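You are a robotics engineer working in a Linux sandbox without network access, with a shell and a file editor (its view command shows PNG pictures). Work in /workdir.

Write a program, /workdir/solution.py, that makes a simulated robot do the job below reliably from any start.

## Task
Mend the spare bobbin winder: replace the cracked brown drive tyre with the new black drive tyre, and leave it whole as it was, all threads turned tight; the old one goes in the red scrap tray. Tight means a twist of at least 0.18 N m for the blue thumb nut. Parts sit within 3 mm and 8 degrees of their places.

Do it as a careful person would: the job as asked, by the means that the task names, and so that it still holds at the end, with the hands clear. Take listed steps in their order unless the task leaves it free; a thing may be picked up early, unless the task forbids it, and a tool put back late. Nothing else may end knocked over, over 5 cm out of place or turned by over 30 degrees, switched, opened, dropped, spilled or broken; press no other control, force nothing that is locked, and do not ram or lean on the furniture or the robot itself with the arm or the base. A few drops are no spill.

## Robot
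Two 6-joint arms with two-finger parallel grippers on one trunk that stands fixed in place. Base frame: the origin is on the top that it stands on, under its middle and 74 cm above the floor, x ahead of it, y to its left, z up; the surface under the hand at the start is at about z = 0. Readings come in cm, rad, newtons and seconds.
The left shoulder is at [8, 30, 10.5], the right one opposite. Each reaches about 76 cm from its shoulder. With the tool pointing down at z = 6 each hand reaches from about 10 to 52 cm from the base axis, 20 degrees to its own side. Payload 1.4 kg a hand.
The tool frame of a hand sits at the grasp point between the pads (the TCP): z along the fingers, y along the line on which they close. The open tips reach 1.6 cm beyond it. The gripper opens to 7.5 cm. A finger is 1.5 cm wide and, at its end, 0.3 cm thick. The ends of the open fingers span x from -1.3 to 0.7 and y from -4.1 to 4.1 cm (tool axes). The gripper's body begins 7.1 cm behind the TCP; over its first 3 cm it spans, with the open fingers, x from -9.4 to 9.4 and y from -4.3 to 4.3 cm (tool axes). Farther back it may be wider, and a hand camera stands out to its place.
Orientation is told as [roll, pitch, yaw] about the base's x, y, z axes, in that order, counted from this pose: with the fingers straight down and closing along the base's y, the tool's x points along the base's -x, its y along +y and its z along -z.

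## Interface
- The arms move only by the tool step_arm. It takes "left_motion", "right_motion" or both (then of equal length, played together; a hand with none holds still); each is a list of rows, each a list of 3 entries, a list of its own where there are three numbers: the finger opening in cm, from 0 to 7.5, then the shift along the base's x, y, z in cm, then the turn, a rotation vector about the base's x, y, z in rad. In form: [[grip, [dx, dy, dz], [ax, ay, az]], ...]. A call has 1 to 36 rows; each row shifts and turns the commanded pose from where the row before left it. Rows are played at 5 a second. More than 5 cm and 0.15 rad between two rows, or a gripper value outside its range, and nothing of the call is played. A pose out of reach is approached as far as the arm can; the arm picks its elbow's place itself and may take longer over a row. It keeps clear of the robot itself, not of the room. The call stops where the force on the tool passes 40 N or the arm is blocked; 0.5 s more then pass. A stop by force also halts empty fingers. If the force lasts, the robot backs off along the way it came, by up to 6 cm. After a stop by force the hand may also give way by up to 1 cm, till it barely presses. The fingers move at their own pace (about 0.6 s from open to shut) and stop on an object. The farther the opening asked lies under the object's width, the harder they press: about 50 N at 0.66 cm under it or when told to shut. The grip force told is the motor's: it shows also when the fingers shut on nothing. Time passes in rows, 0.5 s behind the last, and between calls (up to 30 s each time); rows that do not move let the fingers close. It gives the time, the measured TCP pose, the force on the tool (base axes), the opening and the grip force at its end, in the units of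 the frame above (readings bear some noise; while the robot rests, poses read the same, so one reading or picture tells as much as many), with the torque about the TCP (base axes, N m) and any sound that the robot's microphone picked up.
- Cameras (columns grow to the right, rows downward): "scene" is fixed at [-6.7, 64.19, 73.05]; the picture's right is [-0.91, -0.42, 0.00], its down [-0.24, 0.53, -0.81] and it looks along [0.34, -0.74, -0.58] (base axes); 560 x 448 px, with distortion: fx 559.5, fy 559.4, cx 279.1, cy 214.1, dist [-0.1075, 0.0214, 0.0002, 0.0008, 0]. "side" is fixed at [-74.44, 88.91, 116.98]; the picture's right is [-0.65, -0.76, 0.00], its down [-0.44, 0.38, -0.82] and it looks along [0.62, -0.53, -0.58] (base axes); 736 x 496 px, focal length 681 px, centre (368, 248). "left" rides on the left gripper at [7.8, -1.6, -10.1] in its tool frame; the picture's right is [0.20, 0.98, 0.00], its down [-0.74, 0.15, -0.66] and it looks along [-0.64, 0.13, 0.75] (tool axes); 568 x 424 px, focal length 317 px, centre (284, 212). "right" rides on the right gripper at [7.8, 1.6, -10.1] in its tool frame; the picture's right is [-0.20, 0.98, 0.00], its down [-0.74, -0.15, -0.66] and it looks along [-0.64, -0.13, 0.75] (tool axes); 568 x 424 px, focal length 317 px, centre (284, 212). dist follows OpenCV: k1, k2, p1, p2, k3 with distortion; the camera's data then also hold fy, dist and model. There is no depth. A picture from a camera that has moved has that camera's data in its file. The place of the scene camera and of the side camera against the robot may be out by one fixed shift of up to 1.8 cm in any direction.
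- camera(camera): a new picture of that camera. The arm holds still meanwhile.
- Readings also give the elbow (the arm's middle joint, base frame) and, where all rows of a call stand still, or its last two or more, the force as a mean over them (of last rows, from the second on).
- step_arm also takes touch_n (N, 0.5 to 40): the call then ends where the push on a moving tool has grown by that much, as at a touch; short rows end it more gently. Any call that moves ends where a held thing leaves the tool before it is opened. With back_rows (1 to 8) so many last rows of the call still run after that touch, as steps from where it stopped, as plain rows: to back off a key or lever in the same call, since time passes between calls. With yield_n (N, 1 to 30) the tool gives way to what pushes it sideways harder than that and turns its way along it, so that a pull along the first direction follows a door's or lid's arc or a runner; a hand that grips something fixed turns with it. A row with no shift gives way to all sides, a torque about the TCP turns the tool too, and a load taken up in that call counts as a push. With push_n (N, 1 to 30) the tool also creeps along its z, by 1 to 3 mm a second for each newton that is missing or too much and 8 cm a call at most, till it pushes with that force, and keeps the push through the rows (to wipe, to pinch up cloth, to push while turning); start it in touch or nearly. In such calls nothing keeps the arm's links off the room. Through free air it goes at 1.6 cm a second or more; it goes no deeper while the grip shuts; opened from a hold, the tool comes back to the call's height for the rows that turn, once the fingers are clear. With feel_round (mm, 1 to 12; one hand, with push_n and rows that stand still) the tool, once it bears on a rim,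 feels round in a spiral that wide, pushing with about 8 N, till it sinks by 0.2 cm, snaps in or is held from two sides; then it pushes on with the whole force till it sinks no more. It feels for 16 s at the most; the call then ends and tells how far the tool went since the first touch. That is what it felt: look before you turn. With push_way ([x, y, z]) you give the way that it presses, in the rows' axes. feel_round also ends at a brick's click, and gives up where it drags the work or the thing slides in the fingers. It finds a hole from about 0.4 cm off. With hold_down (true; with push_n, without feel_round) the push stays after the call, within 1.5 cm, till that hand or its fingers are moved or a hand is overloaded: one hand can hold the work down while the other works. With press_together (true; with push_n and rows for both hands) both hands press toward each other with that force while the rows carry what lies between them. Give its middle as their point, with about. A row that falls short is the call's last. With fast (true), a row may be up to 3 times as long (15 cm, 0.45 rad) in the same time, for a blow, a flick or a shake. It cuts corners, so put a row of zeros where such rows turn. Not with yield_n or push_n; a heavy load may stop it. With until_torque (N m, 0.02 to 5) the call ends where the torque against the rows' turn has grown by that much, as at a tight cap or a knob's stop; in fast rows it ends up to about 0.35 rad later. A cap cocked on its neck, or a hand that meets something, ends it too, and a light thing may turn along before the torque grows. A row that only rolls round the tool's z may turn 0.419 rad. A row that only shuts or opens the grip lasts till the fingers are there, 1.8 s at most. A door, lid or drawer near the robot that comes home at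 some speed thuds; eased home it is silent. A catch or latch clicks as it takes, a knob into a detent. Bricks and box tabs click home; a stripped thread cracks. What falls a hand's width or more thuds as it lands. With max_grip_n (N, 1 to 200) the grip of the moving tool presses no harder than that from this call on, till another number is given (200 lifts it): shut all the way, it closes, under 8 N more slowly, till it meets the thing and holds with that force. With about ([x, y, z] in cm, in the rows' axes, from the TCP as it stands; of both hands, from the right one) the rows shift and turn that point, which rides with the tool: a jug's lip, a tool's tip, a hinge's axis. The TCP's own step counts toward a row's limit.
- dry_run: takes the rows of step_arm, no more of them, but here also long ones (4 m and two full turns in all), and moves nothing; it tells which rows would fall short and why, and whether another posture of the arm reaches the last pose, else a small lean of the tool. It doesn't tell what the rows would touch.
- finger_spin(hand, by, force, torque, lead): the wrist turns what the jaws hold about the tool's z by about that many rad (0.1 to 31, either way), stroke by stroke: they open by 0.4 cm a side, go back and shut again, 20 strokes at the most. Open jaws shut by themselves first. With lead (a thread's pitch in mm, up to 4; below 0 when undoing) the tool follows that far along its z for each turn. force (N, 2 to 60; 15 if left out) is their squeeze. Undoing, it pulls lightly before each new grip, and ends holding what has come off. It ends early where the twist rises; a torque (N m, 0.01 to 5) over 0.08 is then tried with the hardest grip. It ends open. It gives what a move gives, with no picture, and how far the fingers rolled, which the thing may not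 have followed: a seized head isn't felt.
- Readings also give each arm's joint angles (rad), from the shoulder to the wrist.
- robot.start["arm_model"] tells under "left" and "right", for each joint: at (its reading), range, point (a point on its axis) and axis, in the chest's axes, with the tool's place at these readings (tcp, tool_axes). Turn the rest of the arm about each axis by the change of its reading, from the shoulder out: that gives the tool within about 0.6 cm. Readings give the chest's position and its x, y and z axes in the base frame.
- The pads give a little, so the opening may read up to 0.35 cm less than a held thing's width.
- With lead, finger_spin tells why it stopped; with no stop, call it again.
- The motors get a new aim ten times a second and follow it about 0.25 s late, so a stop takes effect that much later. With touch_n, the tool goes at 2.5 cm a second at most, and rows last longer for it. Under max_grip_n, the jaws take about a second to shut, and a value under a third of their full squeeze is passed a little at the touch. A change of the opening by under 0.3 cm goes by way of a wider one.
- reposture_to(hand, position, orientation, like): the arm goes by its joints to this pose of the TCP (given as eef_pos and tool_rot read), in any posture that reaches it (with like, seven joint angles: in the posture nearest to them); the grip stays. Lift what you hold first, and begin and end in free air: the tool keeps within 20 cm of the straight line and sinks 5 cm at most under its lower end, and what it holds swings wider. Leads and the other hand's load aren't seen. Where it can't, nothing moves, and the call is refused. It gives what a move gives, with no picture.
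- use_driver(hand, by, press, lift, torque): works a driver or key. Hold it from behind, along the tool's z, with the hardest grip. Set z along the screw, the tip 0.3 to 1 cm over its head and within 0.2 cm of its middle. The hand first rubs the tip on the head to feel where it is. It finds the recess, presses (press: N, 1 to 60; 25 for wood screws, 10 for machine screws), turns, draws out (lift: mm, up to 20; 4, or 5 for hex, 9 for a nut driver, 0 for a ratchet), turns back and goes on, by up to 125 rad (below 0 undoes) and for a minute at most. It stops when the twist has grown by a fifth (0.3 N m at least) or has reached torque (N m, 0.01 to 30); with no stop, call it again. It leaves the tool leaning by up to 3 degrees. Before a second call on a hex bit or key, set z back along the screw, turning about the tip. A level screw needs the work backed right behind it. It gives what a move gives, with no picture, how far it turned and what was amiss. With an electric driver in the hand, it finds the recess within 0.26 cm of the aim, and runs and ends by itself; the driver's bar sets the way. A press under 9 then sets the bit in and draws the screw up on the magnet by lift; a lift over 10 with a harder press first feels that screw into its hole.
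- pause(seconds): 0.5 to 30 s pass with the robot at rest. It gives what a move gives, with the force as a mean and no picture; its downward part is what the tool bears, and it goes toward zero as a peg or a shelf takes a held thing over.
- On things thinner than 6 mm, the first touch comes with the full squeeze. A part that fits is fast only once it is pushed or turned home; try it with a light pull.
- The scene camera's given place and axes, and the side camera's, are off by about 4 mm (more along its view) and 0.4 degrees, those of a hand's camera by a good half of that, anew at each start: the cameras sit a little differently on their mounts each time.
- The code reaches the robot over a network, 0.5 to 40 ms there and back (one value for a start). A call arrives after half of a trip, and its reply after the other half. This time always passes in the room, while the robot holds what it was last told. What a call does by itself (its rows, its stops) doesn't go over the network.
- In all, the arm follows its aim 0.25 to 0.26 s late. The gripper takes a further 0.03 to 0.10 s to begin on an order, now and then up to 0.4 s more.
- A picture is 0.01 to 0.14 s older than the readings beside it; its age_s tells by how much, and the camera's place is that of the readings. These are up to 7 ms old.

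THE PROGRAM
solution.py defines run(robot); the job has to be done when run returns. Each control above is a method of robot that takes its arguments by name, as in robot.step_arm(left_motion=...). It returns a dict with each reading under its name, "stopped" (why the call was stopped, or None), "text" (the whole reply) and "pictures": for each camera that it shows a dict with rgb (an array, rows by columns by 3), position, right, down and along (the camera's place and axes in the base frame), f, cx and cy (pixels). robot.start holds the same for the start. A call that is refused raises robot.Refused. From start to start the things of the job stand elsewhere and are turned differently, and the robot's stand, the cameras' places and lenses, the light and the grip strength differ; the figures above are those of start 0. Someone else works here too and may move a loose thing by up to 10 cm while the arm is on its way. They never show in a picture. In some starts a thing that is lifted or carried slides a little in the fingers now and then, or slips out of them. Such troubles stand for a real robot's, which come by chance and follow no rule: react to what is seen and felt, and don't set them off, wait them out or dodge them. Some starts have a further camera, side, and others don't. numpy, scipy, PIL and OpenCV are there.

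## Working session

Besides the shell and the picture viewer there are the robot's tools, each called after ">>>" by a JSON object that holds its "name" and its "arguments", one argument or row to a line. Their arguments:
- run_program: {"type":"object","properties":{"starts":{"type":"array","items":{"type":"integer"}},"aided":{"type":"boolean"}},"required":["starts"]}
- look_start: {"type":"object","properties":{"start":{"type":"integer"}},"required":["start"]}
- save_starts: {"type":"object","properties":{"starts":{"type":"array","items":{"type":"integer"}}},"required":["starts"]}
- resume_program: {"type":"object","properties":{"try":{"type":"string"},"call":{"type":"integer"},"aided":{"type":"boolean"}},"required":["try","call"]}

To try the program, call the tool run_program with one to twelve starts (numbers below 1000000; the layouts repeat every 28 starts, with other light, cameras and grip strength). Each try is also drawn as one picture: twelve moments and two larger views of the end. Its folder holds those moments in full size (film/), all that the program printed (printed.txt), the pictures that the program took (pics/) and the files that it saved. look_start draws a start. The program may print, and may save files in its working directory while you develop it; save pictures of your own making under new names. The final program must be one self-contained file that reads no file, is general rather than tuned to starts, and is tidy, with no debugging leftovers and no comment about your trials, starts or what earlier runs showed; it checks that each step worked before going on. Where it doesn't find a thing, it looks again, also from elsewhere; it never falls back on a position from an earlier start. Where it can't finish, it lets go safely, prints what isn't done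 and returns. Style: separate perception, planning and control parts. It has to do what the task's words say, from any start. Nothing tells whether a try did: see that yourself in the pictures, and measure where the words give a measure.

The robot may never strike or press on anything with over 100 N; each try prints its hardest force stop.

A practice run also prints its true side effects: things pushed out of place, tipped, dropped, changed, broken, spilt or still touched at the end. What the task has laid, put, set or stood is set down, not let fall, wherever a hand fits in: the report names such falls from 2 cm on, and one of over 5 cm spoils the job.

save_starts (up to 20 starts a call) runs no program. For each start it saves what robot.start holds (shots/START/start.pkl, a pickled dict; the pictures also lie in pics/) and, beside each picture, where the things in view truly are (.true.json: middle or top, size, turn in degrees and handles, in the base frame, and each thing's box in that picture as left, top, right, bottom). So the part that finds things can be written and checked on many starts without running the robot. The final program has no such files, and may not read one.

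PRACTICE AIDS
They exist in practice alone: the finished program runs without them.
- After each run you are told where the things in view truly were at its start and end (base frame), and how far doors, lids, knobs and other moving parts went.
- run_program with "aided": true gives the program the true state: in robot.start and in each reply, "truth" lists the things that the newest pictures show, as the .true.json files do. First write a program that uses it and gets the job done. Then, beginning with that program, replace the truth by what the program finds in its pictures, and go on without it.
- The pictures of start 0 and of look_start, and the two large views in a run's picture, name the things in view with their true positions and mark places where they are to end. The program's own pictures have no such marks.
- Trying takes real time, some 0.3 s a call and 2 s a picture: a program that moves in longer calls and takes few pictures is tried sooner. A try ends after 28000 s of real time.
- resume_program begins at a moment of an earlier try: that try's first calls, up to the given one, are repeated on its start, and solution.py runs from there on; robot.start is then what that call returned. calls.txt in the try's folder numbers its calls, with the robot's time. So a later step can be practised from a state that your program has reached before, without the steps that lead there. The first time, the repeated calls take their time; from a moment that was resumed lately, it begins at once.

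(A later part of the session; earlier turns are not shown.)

>>> {"name": "run_program", "arguments": {
  "starts": [28,53,46,34,55,59,60,61,63,64,66,69],
  "aided": true
}}

```text
start 28: the program ran to its end; ended at 643 s after 430 calls; force stops 0; side effects: none; picture: runs/011_start28/film.png
truly, at the start (base frame, cm): spare winder body middle [33.2, -8.2, 5.6], turned -98.0 degrees; black drive tyre middle [17.3, 2.5, 1.6], turned 12.0 degrees; clamp plate middle [33.5, -6.0, 7.3], turned -98.0 degrees; brass collar middle [33.5, -6.0, 8.5], turned -98.0 degrees; blue thumb nut middle [33.5, -6.0, 9.9], turned -98.0 degrees; cracked brown drive tyre middle [33.5, -6.0, 6.0], turned -98.0 degrees; scrap tray top [39.7, -27.1, 1.6], turned -91.0 degrees; black release collar middle [42.2, 26.4, 2.4], turned -90.0 degrees; tension disc middle [42.2, 32.8, 2.3], turned -90.0 degrees; black release collar middle [36.0, 26.4, 2.4], turned -90.0 degrees; red scrap tray middle [39.7, -27.1, 2.3], turned -91.0 degrees; tension disc middle [36.0, 32.8, 2.3], turned -90.0 degrees; tension unit kit board middle [36.0, 29.6, 1.3], turned -90.0 degrees; black release collar middle [48.4, 26.4, 2.4], turned -90.0 degrees; tension disc middle [48.4, 32.8, 2.3], turned -90.0 degrees; red cone spring middle [42.2, 20.0, 2.9], turned -90.0 degrees
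truly, at the end (base frame, cm): spare winder body middle [33.2, -8.2, 5.6], turned -98.0 degrees; black drive tyre middle [33.5, -6.0, 6.0], turned -126.0 degrees; clamp plate middle [33.5, -6.0, 7.3], turned -102.0 degrees; brass collar middle [33.5, -6.0, 8.5], turned -101.0 degrees; blue thumb nut middle [33.5, -6.0, 9.9], turned -127.0 degrees; cracked brown drive tyre middle [39.3, -27.2, 2.2], turned -134.0 degrees; scrap tray top [39.7, -27.1, 1.6], turned -91.0 degrees; black release collar middle [42.2, 26.4, 2.4], turned -90.0 degrees; tension disc middle [42.2, 32.8, 2.3], turned -90.0 degrees; black release collar middle [36.0, 26.4, 2.4], turned -90.0 degrees; tension disc middle [36.0, 32.8, 2.3], turned -90.0 degrees; red scrap tray middle [39.7, -27.1, 2.3], turned -91.0 degrees; tension unit kit board middle [36.0, 29.6, 1.3], turned -90.0 degrees; black release collar middle [48.4, 26.4, 2.4], turned -90.0 degrees; tension disc middle [48.4, 32.8, 2.3], turned -90.0 degrees; red cone spring middle [42.2, 20.0, 2.9], turned -90.0 degrees
The winder is mended.
calls 430 clock 642 real 1121

start 53: the program ran to its end; ended at 682 s after 487 calls; force stops 0; side effects: none; picture: runs/011_start53/film.png
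truly, at the start (base frame, cm): spare winder body middle [34.0, 1.9, 5.6], turned -101.0 degrees; black drive tyre middle [25.1, 9.8, 1.8], turned -93.0 degrees; clamp plate middle [34.4, 4.1, 7.3], turned -101.0 degrees; blue thumb nut middle [34.4, 4.1, 9.9], turned -101.0 degrees; cracked brown drive tyre middle [34.4, 4.1, 6.0], turned -101.0 degrees; scrap tray top [24.8, -15.9, 1.6], turned -71.0 degrees; red cone spring middle [42.2, 30.0, 2.9], turned -90.0 degrees; green cone spring middle [36.0, 30.0, 2.9], turned -90.0 degrees; tension knob middle [42.2, 23.6, 2.2], turned -90.0 degrees; tension knob middle [36.0, 23.6, 2.2], turned -90.0 degrees; black release collar middle [42.2, 36.4, 2.4], turned -90.0 degrees; black release collar middle [36.0, 36.4, 2.4], turned -90.0 degrees; yellow cone spring middle [48.4, 30.0, 2.9], turned -90.0 degrees; tension knob middle [48.4, 23.6, 2.2], turned -90.0 degrees; black release collar middle [48.4, 36.4, 2.4], turned -90.0 degrees; tension unit base middle [27.2, 29.4, 4.5], turned -90.0 degrees
truly, at the end (base frame, cm): spare winder body middle [33.9, 1.9, 5.6], turned -101.0 degrees; black drive tyre middle [34.4, 4.0, 6.0], turned -117.0 degrees; clamp plate middle [34.4, 4.1, 7.3], turned -138.0 degrees; brass collar middle [34.4, 4.1, 8.5], turned -115.0 degrees; blue thumb nut middle [34.4, 4.1, 9.9], turned -33.0 degrees; cracked brown drive tyre middle [24.8, -15.9, 2.2], turned -126.0 degrees; scrap tray top [24.8, -15.9, 1.6], turned -71.0 degrees; red cone spring middle [42.2, 30.0, 2.9], turned -90.0 degrees; green cone spring middle [36.0, 30.0, 2.9], turned -90.0 degrees; tension knob middle [42.2, 23.6, 2.2], turned -90.0 degrees; tension knob middle [36.0, 23.6, 2.2], turned -90.0 degrees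; black release collar middle [42.2, 36.4, 2.4], turned -90.0 degrees; black release collar middle [36.0, 36.4, 2.4], turned -90.0 degrees; yellow cone spring middle [48.4, 30.0, 2.9], turned -90.0 degrees; tension knob middle [48.4, 23.6, 2.2], turned -90.0 degrees; black release collar middle [48.4, 36.4, 2.4], turned -90.0 degrees
The winder is mended.
calls 487 clock 682 real 1168

start 46: the program ran to its end; ended at 681 s after 487 calls; force stops 0; side effects: none; picture: runs/011_start46/film.png
truly, at the start (base frame, cm): spare winder body middle [37.2, 4.5, 5.6], turned -131.0 degrees; black drive tyre middle [25.5, -13.4, 1.8], turned 0.0 degrees; clamp plate middle [38.7, 6.1, 7.3], turned -131.0 degrees; blue thumb nut middle [38.7, 6.1, 9.9], turned -131.0 degrees; cracked brown drive tyre middle [38.7, 6.1, 6.0], turned -131.0 degrees; scrap tray top [37.3, -13.4, 1.6], turned 109.0 degrees; red cone spring middle [42.2, 30.0, 2.9], turned -90.0 degrees; green cone spring middle [36.0, 30.0, 2.9], turned -90.0 degrees; tension knob middle [42.2, 23.6, 2.2], turned -90.0 degrees; black release collar middle [42.2, 36.4, 2.4], turned -90.0 degrees; tension knob middle [36.0, 23.6, 2.2], turned -90.0 degrees; black release collar middle [36.0, 36.4, 2.4], turned -90.0 degrees; yellow cone spring middle [48.4, 30.0, 2.9], turned -90.0 degrees; tension knob middle [48.4, 23.6, 2.2], turned -90.0 degrees; black release collar middle [48.4, 36.4, 2.4], turned -90.0 degrees; tension unit kit board middle [36.0, 39.6, 1.3], turned -90.0 degrees
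truly, at the end (base frame, cm): spare winder body middle [37.2, 4.5, 5.6], turned -132.0 degrees; black drive tyre middle [38.7, 6.1, 6.0], turned 28.0 degrees; clamp plate middle [38.7, 6.1, 7.3], turned -136.0 degrees; brass collar middle [38.7, 6.1, 8.5], turned -139.0 degrees; blue thumb nut middle [38.7, 6.1, 9.9], turned -56.0 degrees; cracked brown drive tyre middle [37.5, -13.5, 2.2], turned -130.0 degrees; scrap tray top [37.2, -13.5, 1.6], turned 109.0 degrees; red cone spring middle [42.2, 30.0, 2.9], turned -90.0 degrees; green cone spring middle [36.0, 30.0, 2.9], turned -90.0 degrees; tension knob middle [42.2, 23.6, 2.2], turned -90.0 degrees; tension knob middle [36.0, 23.6, 2.2], turned -90.0 degrees; black release collar middle [42.2, 36.4, 2.4], turned -90.0 degrees; black release collar middle [36.0, 36.4, 2.4], turned -90.0 degrees; tension knob middle [48.4, 23.6, 2.2], turned -90.0 degrees; black release collar middle [48.4, 36.4, 2.4], turned -90.0 degrees; tension unit base middle [27.2, 29.4, 4.5], turned -90.0 degrees
take off the clamp plate: the clamp plate slipped out of the fingers
The winder is mended.
calls 487 clock 681 real 1148

start 34: the program ran to its end; ended at 675 s after 469 calls; force stops 0; side effects: none; picture: runs/011_start34/film.png
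truly, at the start (base frame, cm): spare winder body middle [36.7, -7.9, 5.6], turned -70.0 degrees; black drive tyre middle [20.6, -13.1, 1.8], turned 78.0 degrees; clamp plate middle [35.9, -5.8, 7.3], turned -70.0 degrees; blue thumb nut middle [35.9, -5.8, 9.9], turned -70.0 degrees; cracked brown drive tyre middle [35.9, -5.8, 6.0], turned -70.0 degrees; scrap tray top [30.1, -31.8, 1.6], turned 120.0 degrees; black release collar middle [42.2, 26.4, 2.4], turned -90.0 degrees; tension disc middle [42.2, 32.8, 2.3], turned -90.0 degrees; black release collar middle [36.0, 26.4, 2.4], turned -90.0 degrees; tension disc middle [36.0, 32.8, 2.3], turned -90.0 degrees; tension unit kit board middle [36.0, 29.6, 1.3], turned -90.0 degrees; black release collar middle [48.4, 26.4, 2.4], turned -90.0 degrees; tension disc middle [48.4, 32.8, 2.3], turned -90.0 degrees; red cone spring middle [42.2, 20.0, 2.9], turned -90.0 degrees; green cone spring middle [36.0, 20.0, 2.9], turned -90.0 degrees; tension disc middle [42.2, 39.2, 2.3], turned -90.0 degrees
truly, at the end (base frame, cm): spare winder body middle [36.7, -7.9, 5.6], turned -70.0 degrees; black drive tyre middle [35.9, -5.8, 6.0], turned 111.0 degrees; clamp plate middle [35.9, -5.8, 7.3], turned -78.0 degrees; blue thumb nut middle [35.9, -5.8, 9.9], turned 175.0 degrees; cracked brown drive tyre middle [29.9, -31.8, 2.2], turned -114.0 degrees; scrap tray top [30.1, -31.8, 1.6], turned 120.0 degrees; black release collar middle [42.2, 26.4, 2.4], turned -90.0 degrees; tension disc middle [42.2, 32.8, 2.3], turned -90.0 degrees; black release collar middle [36.0, 26.4, 2.4], turned -90.0 degrees; tension disc middle [36.0, 32.8, 2.3], turned -90.0 degrees; tension unit kit board middle [36.0, 29.6, 1.3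], turned -90.0 degrees; black release collar middle [48.4, 26.4, 2.4], turned -90.0 degrees; tension disc middle [48.4, 32.8, 2.3], turned -90.0 degrees; red cone spring middle [42.2, 20.0, 2.9], turned -90.0 degrees; tension disc middle [42.2, 39.2, 2.3], turned -90.0 degrees; green cone spring middle [36.0, 20.0, 2.9], turned -90.0 degrees
The winder is mended.
calls 469 clock 676 real 1159

start 55: the program ran to its end; ended at 655 s after 436 calls; force stops 0; side effects: none; picture: runs/011_start55/film.png
truly, at the start (base frame, cm): spare winder body middle [31.9, 2.3, 5.6], turned -77.0 degrees; black drive tyre middle [15.9, -3.6, 1.7], turned -57.0 degrees; clamp plate middle [31.4, 4.5, 7.3], turned -77.0 degrees; brass collar middle [31.4, 4.5, 8.5], turned -77.0 degrees; blue thumb nut middle [31.4, 4.5, 9.9], turned -77.0 degrees; cracked brown drive tyre middle [31.4, 4.5, 6.0], turned -77.0 degrees; scrap tray top [23.8, -14.6, 1.6], turned -78.0 degrees; red cone spring middle [42.2, 30.0, 2.9], turned -90.0 degrees; green cone spring middle [36.0, 30.0, 2.9], turned -90.0 degrees; tension knob middle [42.2, 23.6, 2.2], turned -90.0 degrees; tension knob middle [36.0, 23.6, 2.2], turned -90.0 degrees; black release collar middle [42.2, 36.4, 2.4], turned -90.0 degrees; black release collar middle [36.0, 36.4, 2.4], turned -90.0 degrees; yellow cone spring middle [48.4, 30.0, 2.9], turned -90.0 degrees; tension knob middle [48.4, 23.6, 2.2], turned -90.0 degrees; black release collar middle [48.4, 36.4, 2.4], turned -90.0 degrees
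truly, at the end (base frame, cm): spare winder body middle [31.9, 2.3, 5.6], turned -77.0 degrees; black drive tyre middle [31.4, 4.5, 6.0], turned 25.0 degrees; clamp plate middle [31.4, 4.5, 7.3], turned -72.0 degrees; brass collar middle [31.4, 4.5, 8.5], turned -76.0 degrees; blue thumb nut middle [31.4, 4.5, 9.9], turned -111.0 degrees; cracked brown drive tyre middle [24.0, -14.7, 2.2], turned -58.0 degrees; scrap tray top [23.8, -14.7, 1.6], turned -78.0 degrees; red cone spring middle [42.2, 30.0, 2.9], turned -90.0 degrees; green cone spring middle [36.0, 30.0, 2.9], turned -90.0 degrees; tension knob middle [42.2, 23.6, 2.2], turned -90.0 degrees; tension knob middle [36.0, 23.6, 2.2], turned -90.0 degrees; black release collar middle [42.2, 36.4, 2.4], turned -90.0 degrees; black release collar middle [36.0, 36.4, 2.4], turned -90.0 degrees; yellow cone spring middle [48.4, 30.0, 2.9], turned -90.0 degrees; tension knob middle [48.4, 23.6, 2.2], turned -90.0 degrees; black release collar middle [48.4, 36.4, 2.4], turned -90.0 degrees
The winder is mended.
calls 436 clock 654 real 1079

start 59: the program ran to its end; ended at 668 s after 450 calls; force stops 0; side effects: none; picture: runs/011_start59/film.png
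truly, at the start (base frame, cm): spare winder body middle [21.8, 3.5, 5.6], turned -69.0 degrees; black drive tyre middle [27.2, -11.2, 1.8], turned -106.0 degrees; clamp plate middle [21.0, 5.6, 7.3], turned -69.0 degrees; blue thumb nut middle [21.0, 5.6, 9.9], turned -69.0 degrees; cracked brown drive tyre middle [21.0, 5.6, 6.0], turned -69.0 degrees; scrap tray top [37.2, -16.7, 1.6], turned -88.0 degrees; red cone spring middle [42.2, 30.0, 2.9], turned -90.0 degrees; green cone spring middle [36.0, 30.0, 2.9], turned -90.0 degrees; tension knob middle [42.2, 23.6, 2.2], turned -90.0 degrees; tension knob middle [36.0, 23.6, 2.2], turned -90.0 degrees; black release collar middle [42.2, 36.4, 2.4], turned -90.0 degrees; black release collar middle [36.0, 36.4, 2.4], turned -90.0 degrees; yellow cone spring middle [48.4, 30.0, 2.9], turned -90.0 degrees; tension knob middle [48.4, 23.6, 2.2], turned -90.0 degrees; black release collar middle [48.4, 36.4, 2.4], turned -90.0 degrees; tension unit base middle [27.2, 29.4, 4.5], turned -90.0 degrees
truly, at the end (base frame, cm): spare winder body middle [21.8, 3.5, 5.6], turned -69.0 degrees; black drive tyre middle [21.0, 5.6, 6.0], turned -39.0 degrees; clamp plate middle [21.0, 5.6, 7.3], turned -63.0 degrees; blue thumb nut middle [21.0, 5.6, 9.9], turned 11.0 degrees; cracked brown drive tyre middle [37.2, -16.5, 2.2], turned -104.0 degrees; scrap tray top [37.2, -16.7, 1.6], turned -88.0 degrees; red cone spring middle [42.2, 30.0, 2.9], turned -90.0 degrees; green cone spring middle [36.0, 30.0, 2.9], turned -90.0 degrees; tension knob middle [42.2, 23.6, 2.2], turned -90.0 degrees; tension knob middle [36.0, 23.6, 2.2], turned -90.0 degrees; black release collar middle [42.2, 36.4, 2.4], turned -90.0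 degrees; black release collar middle [36.0, 36.4, 2.4], turned -90.0 degrees; yellow cone spring middle [48.4, 30.0, 2.9], turned -90.0 degrees; tension knob middle [48.4, 23.6, 2.2], turned -90.0 degrees; black release collar middle [48.4, 36.4, 2.4], turned -90.0 degrees; tension unit base middle [27.2, 29.4, 4.5], turned -90.0 degrees
The winder is mended.
calls 450 clock 668 real 1119

start 60: the program ran to its end; ended at 655 s after 442 calls; force stops 0; side effects: none; picture: runs/011_start60/film.png
truly, at the start (base frame, cm): spare winder body middle [24.0, 4.5, 5.6], turned -83.0 degrees; black drive tyre middle [21.7, -16.1, 1.8], turned 125.0 degrees; clamp plate middle [23.8, 6.7, 7.3], turned -83.0 degrees; brass collar middle [23.8, 6.7, 8.5], turned -83.0 degrees; blue thumb nut middle [23.8, 6.7, 9.9], turned -83.0 degrees; cracked brown drive tyre middle [23.8, 6.7, 6.0], turned -83.0 degrees; scrap tray top [36.1, -10.1, 1.6], turned 97.0 degrees; red cone spring middle [42.2, 30.0, 2.9], turned -90.0 degrees; green cone spring middle [36.0, 30.0, 2.9], turned -90.0 degrees; tension knob middle [42.2, 23.6, 2.2], turned -90.0 degrees; tension knob middle [36.0, 23.6, 2.2], turned -90.0 degrees; black release collar middle [42.2, 36.4, 2.4], turned -90.0 degrees; black release collar middle [36.0, 36.4, 2.4], turned -90.0 degrees; yellow cone spring middle [48.4, 30.0, 2.9], turned -90.0 degrees; tension knob middle [48.4, 23.6, 2.2], turned -90.0 degrees; black release collar middle [48.4, 36.4, 2.4], turned -90.0 degrees
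truly, at the end (base frame, cm): spare winder body middle [24.0, 4.6, 5.6], turned -84.0 degrees; black drive tyre middle [23.8, 6.7, 6.0], turned 118.0 degrees; clamp plate middle [23.8, 6.7, 7.3], turned -81.0 degrees; brass collar middle [23.8, 6.8, 8.5], turned -80.0 degrees; blue thumb nut middle [23.8, 6.7, 9.9], turned -109.0 degrees; cracked brown drive tyre middle [35.5, -10.2, 2.2], turned -51.0 degrees; scrap tray top [36.1, -10.1, 1.6], turned 97.0 degrees; red cone spring middle [42.2, 30.0, 2.9], turned -90.0 degrees; green cone spring middle [36.0, 30.0, 2.9], turned -90.0 degrees; tension knob middle [42.2, 23.6, 2.2], turned -90.0 degrees; tension knob middle [36.0, 23.6, 2.2], turned -90.0 degrees; black release collar middle [42.2, 36.4, 2.4], turned -90.0 degrees; black release collar middle [36.0, 36.4, 2.4], turned -90.0 degrees; yellow cone spring middle [48.4, 30.0, 2.9], turned -90.0 degrees; tension knob middle [48.4, 23.6, 2.2], turned -90.0 degrees; black release collar middle [48.4, 36.4, 2.4], turned -90.0 degrees
The winder is mended.
calls 442 clock 655 real 1094

start 61: the program ran to its end; ended at 619 s after 425 calls; force stops 0; side effects: none; picture: runs/011_start61/film.png
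truly, at the start (base frame, cm): spare winder body middle [28.0, 8.9, 5.6], turned -85.0 degrees; black drive tyre middle [14.5, 12.7, 1.8], turned -160.0 degrees; clamp plate middle [27.8, 11.1, 7.3], turned -85.0 degrees; blue thumb nut middle [27.8, 11.1, 9.9], turned -85.0 degrees; cracked brown drive tyre middle [27.8, 11.1, 6.0], turned -85.0 degrees; scrap tray top [34.0, -14.2, 1.6], turned -93.0 degrees; tension knob middle [37.2, 28.6, 2.2], turned -90.0 degrees; tension knob middle [43.4, 28.6, 2.2], turned -90.0 degrees; red cone spring middle [37.2, 35.0, 2.9], turned -90.0 degrees; yellow cone spring middle [43.4, 35.0, 2.9], turned -90.0 degrees; tension knob middle [31.0, 28.6, 2.2], turned -90.0 degrees; green cone spring middle [31.0, 35.0, 2.9], turned -90.0 degrees; black release collar middle [37.2, 41.4, 2.4], turned -90.0 degrees; black release collar middle [43.4, 41.4, 2.4], turned -90.0 degrees; black release collar middle [31.0, 41.4, 2.4], turned -90.0 degrees; red scrap tray middle [34.0, -14.2, 2.3], turned -93.0 degrees
truly, at the end (base frame, cm): spare winder body middle [28.0, 8.9, 5.6], turned -85.0 degrees; black drive tyre middle [27.8, 11.1, 6.0], turned 178.0 degrees; clamp plate middle [27.8, 11.1, 7.3], turned -87.0 degrees; brass collar middle [27.8, 11.1, 8.5], turned -87.0 degrees; blue thumb nut middle [27.8, 11.1, 9.9], turned -116.0 degrees; cracked brown drive tyre middle [34.2, -14.2, 2.2], turned -75.0 degrees; scrap tray top [34.0, -14.3, 1.6], turned -93.0 degrees; tension knob middle [37.2, 28.6, 2.2], turned -90.0 degrees; tension knob middle [43.4, 28.6, 2.2], turned -90.0 degrees; red cone spring middle [37.2, 35.0, 2.9], turned -90.0 degrees; yellow cone spring middle [43.4, 35.0, 2.9], turned -90.0 degrees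; tension knob middle [31.0, 28.6, 2.2], turned -90.0 degrees; green cone spring middle [31.0, 35.0, 2.9], turned -90.0 degrees; black release collar middle [37.2, 41.4, 2.4], turned -90.0 degrees; black release collar middle [43.4, 41.4, 2.4], turned -90.0 degrees; black release collar middle [31.0, 41.4, 2.4], turned -90.0 degrees
The winder is mended.
calls 425 clock 619 real 1021

start 63: the program ran to its end; ended at 664 s after 447 calls; force stops 0; side effects: none; picture: runs/011_start63/film.png
truly, at the start (base frame, cm): spare winder body middle [31.3, 1.8, 5.6], turned -76.0 degrees; black drive tyre middle [23.3, -13.5, 1.8], turned -91.0 degrees; clamp plate middle [30.8, 4.0, 7.3], turned -76.0 degrees; blue thumb nut middle [30.8, 4.0, 9.9], turned -76.0 degrees; cracked brown drive tyre middle [30.8, 4.0, 6.0], turned -76.0 degrees; scrap tray top [41.7, -19.1, 1.6], turned -80.0 degrees; red cone spring middle [42.2, 30.0, 2.9], turned -90.0 degrees; green cone spring middle [36.0, 30.0, 2.9], turned -90.0 degrees; tension knob middle [42.2, 23.6, 2.2], turned -90.0 degrees; tension knob middle [36.0, 23.6, 2.2], turned -90.0 degrees; black release collar middle [42.2, 36.4, 2.4], turned -90.0 degrees; black release collar middle [36.0, 36.4, 2.4], turned -90.0 degrees; yellow cone spring middle [48.4, 30.0, 2.9], turned -90.0 degrees; tension knob middle [48.4, 23.6, 2.2], turned -90.0 degrees; black release collar middle [48.4, 36.4, 2.4], turned -90.0 degrees; red scrap tray middle [41.7, -19.1, 2.3], turned -80.0 degrees
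truly, at the end (base frame, cm): spare winder body middle [31.3, 1.8, 5.6], turned -76.0 degrees; black drive tyre middle [30.8, 4.0, 6.0], turned -71.0 degrees; clamp plate middle [30.8, 4.0, 7.3], turned -64.0 degrees; brass collar middle [30.8, 4.0, 8.5], turned -75.0 degrees; blue thumb nut middle [30.8, 4.0, 9.9], turned -98.0 degrees; cracked brown drive tyre middle [41.3, -19.3, 2.2], turned -20.0 degrees; scrap tray top [41.7, -19.1, 1.6], turned -80.0 degrees; red cone spring middle [42.2, 30.0, 2.9], turned -90.0 degrees; green cone spring middle [36.0, 30.0, 2.9], turned -90.0 degrees; tension knob middle [42.2, 23.6, 2.2], turned -90.0 degrees; tension knob middle [36.0, 23.6, 2.2], turned -90.0 degrees; black release collar middle [42.2, 36.4, 2.4], turned -90.0 degrees; black release collar middle [36.0, 36.4, 2.4], turned -90.0 degrees; yellow cone spring middle [48.4, 30.0, 2.9], turned -90.0 degrees; red scrap tray middle [41.7, -19.1, 2.3], turned -80.0 degrees; tension knob middle [48.4, 23.6, 2.2], turned -90.0 degrees
The winder is mended.
calls 447 clock 664 real 1073

start 64: the program ran to its end; ended at 651 s after 442 calls; force stops 0; side effects: none; picture: runs/011_start64/film.png
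truly, at the start (base frame, cm): spare winder body middle [25.3, 8.9, 5.6], turned -101.0 degrees; black drive tyre middle [14.2, -12.3, 1.8], turned -125.0 degrees; clamp plate middle [25.8, 11.0, 7.3], turned -101.0 degrees; brass collar middle [25.8, 11.0, 8.5], turned -101.0 degrees; blue thumb nut middle [25.8, 11.0, 9.9], turned -101.0 degrees; cracked brown drive tyre middle [25.8, 11.0, 6.0], turned -101.0 degrees; scrap tray top [33.1, -14.2, 1.6], turned -94.0 degrees; tension knob middle [37.2, 28.6, 2.2], turned -90.0 degrees; tension knob middle [43.4, 28.6, 2.2], turned -90.0 degrees; red cone spring middle [37.2, 35.0, 2.9], turned -90.0 degrees; yellow cone spring middle [43.4, 35.0, 2.9], turned -90.0 degrees; tension knob middle [31.0, 28.6, 2.2], turned -90.0 degrees; green cone spring middle [31.0, 35.0, 2.9], turned -90.0 degrees; black release collar middle [37.2, 41.4, 2.4], turned -90.0 degrees; black release collar middle [43.4, 41.4, 2.4], turned -90.0 degrees; black release collar middle [31.0, 41.4, 2.4], turned -90.0 degrees
truly, at the end (base frame, cm): spare winder body middle [25.3, 8.9, 5.6], turned -101.0 degrees; black drive tyre middle [25.7, 11.0, 6.0], turned -76.0 degrees; clamp plate middle [25.8, 11.1, 7.3], turned -124.0 degrees; brass collar middle [25.8, 11.0, 8.5], turned -114.0 degrees; blue thumb nut middle [25.8, 11.0, 9.9], turned -144.0 degrees; cracked brown drive tyre middle [32.9, -14.2, 2.2], turned -90.0 degrees; scrap tray top [33.1, -14.2, 1.6], turned -94.0 degrees; tension knob middle [37.2, 28.6, 2.2], turned -90.0 degrees; tension knob middle [43.4, 28.6, 2.2], turned -90.0 degrees; red cone spring middle [37.2, 35.0, 2.9], turned -90.0 degrees; yellow cone spring middle [43.4, 35.0, 2.9], turned -90.0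 degrees; tension knob middle [31.0, 28.6, 2.2], turned -90.0 degrees; green cone spring middle [31.0, 35.0, 2.9], turned -90.0 degrees; black release collar middle [37.2, 41.4, 2.4], turned -90.0 degrees; black release collar middle [43.4, 41.4, 2.4], turned -90.0 degrees; black release collar middle [31.0, 41.4, 2.4], turned -90.0 degrees
fit the clamp plate: the clamp plate isn't where it was
The winder is mended.
calls 442 clock 651 real 1078

start 66: the program ran to its end; ended at 764 s after 603 calls; force stops 0; side effects: none; picture: runs/011_start66/film.png
truly, at the start (base frame, cm): spare winder body middle [36.4, 5.3, 5.6], turned -129.0 degrees; black drive tyre middle [21.7, 9.8, 1.8], turned -156.0 degrees; clamp plate middle [37.8, 7.0, 7.3], turned -129.0 degrees; brass collar middle [37.8, 7.0, 8.5], turned -129.0 degrees; blue thumb nut middle [37.8, 7.0, 9.9], turned -129.0 degrees; cracked brown drive tyre middle [37.8, 7.0, 6.0], turned -129.0 degrees; scrap tray top [32.2, -10.4, 1.6], turned 174.0 degrees; red cone spring middle [42.2, 30.0, 2.9], turned -90.0 degrees; green cone spring middle [36.0, 30.0, 2.9], turned -90.0 degrees; tension knob middle [42.2, 23.6, 2.2], turned -90.0 degrees; tension knob middle [36.0, 23.6, 2.2], turned -90.0 degrees; black release collar middle [42.2, 36.4, 2.4], turned -90.0 degrees; black release collar middle [36.0, 36.4, 2.4], turned -90.0 degrees; yellow cone spring middle [48.4, 30.0, 2.9], turned -90.0 degrees; tension knob middle [48.4, 23.6, 2.2], turned -90.0 degrees; black release collar middle [48.4, 36.4, 2.4], turned -90.0 degrees
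truly, at the end (base frame, cm): spare winder body middle [36.4, 5.3, 5.6], turned -129.0 degrees; black drive tyre middle [37.8, 7.0, 6.0], turned -170.0 degrees; clamp plate middle [37.8, 7.0, 7.3], turned -147.0 degrees; brass collar middle [37.8, 7.0, 8.5], turned -135.0 degrees; blue thumb nut middle [37.8, 7.0, 9.9], turned -145.0 degrees; cracked brown drive tyre middle [32.5, -10.1, 2.2], turned 175.0 degrees; scrap tray top [32.2, -10.4, 1.6], turned 174.0 degrees; red cone spring middle [42.2, 30.0, 2.9], turned -90.0 degrees; green cone spring middle [36.0, 30.0, 2.9], turned -90.0 degrees; tension knob middle [42.2, 23.6, 2.2], turned -90.0 degrees; tension knob middle [36.0, 23.6, 2.2], turned -90.0 degrees; black release collar middle [42.2, 36.4, 2.4], turned -90.0 degrees; black release collar middle [36.0, 36.4, 2.4], turned -90.0 degrees; yellow cone spring middle [48.4, 30.0, 2.9], turned -90.0 degrees; tension knob middle [48.4, 23.6, 2.2], turned -90.0 degrees; black release collar middle [48.4, 36.4, 2.4], turned -90.0 degrees
fit the brass collar: the brass collar isn't where it was
The winder is mended.
calls 603 clock 764 real 1321

start 69: the program ran to its end; ended at 631 s after 445 calls; force stops 0; side effects: none; picture: runs/011_start69/film.png
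truly, at the start (base frame, cm): spare winder body middle [30.2, 3.2, 5.6], turned -108.0 degrees; black drive tyre middle [20.3, 0.1, 1.8], turned -102.0 degrees; clamp plate middle [30.9, 5.3, 7.3], turned -108.0 degrees; brass collar middle [30.9, 5.3, 8.5], turned -108.0 degrees; blue thumb nut middle [30.9, 5.3, 9.9], turned -108.0 degrees; cracked brown drive tyre middle [30.9, 5.3, 6.0], turned -108.0 degrees; scrap tray top [26.7, -17.2, 1.6], turned -123.0 degrees; red cone spring middle [42.2, 30.0, 2.9], turned -90.0 degrees; green cone spring middle [36.0, 30.0, 2.9], turned -90.0 degrees; tension knob middle [42.2, 23.6, 2.2], turned -90.0 degrees; tension knob middle [36.0, 23.6, 2.2], turned -90.0 degrees; black release collar middle [42.2, 36.4, 2.4], turned -90.0 degrees; black release collar middle [36.0, 36.4, 2.4], turned -90.0 degrees; yellow cone spring middle [48.4, 30.0, 2.9], turned -90.0 degrees; tension knob middle [48.4, 23.6, 2.2], turned -90.0 degrees; black release collar middle [48.4, 36.4, 2.4], turned -90.0 degrees
truly, at the end (base frame, cm): spare winder body middle [30.2, 3.2, 5.6], turned -108.0 degrees; black drive tyre middle [30.9, 5.3, 6.0], turned -145.0 degrees; clamp plate middle [30.9, 5.3, 7.3], turned -116.0 degrees; brass collar middle [30.9, 5.3, 8.5], turned -162.0 degrees; blue thumb nut middle [30.9, 5.3, 9.9], turned -143.0 degrees; cracked brown drive tyre middle [26.5, -17.3, 2.2], turned -96.0 degrees; scrap tray top [26.7, -17.2, 1.6], turned -123.0 degrees; red cone spring middle [42.2, 30.0, 2.9], turned -90.0 degrees; green cone spring middle [36.0, 30.0, 2.9], turned -90.0 degrees; tension knob middle [42.2, 23.6, 2.2], turned -90.0 degrees; tension knob middle [36.0, 23.6, 2.2], turned -90.0 degrees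; black release collar middle [42.2, 36.4, 2.4], turned -90.0 degrees; black release collar middle [36.0, 36.4, 2.4], turned -90.0 degrees; yellow cone spring middle [48.4, 30.0, 2.9], turned -90.0 degrees; tension knob middle [48.4, 23.6, 2.2], turned -90.0 degrees; black release collar middle [48.4, 36.4, 2.4], turned -90.0 degrees
fit the brass collar: the fingers didn't get round the brass collar
The winder is mended.
calls 445 clock 631 real 1117
```

```bash
cd /workdir && ls && ls runs | tail -20 && wc -l src/*.py && grep SETBACK runs/011*/trace.txt
```

```text
__pycache__
dev
pics
runs
shots
solution.py
src
start0
summ.py
010_start44
010_start45
010_start46
010_start48
010_start50
010_start51
010_start53
010_start55
011_start28
011_start34
011_start46
011_start53
011_start55
011_start59
011_start60
011_start61
011_start63
011_start64
011_start66
011_start69
  113 src/a_head.py
  156 src/b_shapes.py
  227 src/c_view.py
  182 src/d_find.py
  286 src/e_plan.py
  239 src/f_hand.py
  663 src/g_job.py
 1866 total
runs/011_start46/trace.txt: 171       ! SETBACK in travel: the clamp plate slipped out of the fingers
runs/011_start64/trace.txt: 245       ! SETBACK in pick_up: the clamp plate isn't where it was
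runs/011_start64/trace.txt: 249     ! SETBACK in measure: the clamp plate isn't on the spindle
runs/011_start66/trace.txt: 372       ! SETBACK in pick_up: the brass collar isn't where it was
runs/011_start66/trace.txt: 376     ! SETBACK in measure: the brass collar isn't on the spindle
runs/011_start69/trace.txt: 291       ! SETBACK in pick_up: the fingers didn't get round the brass collar
```

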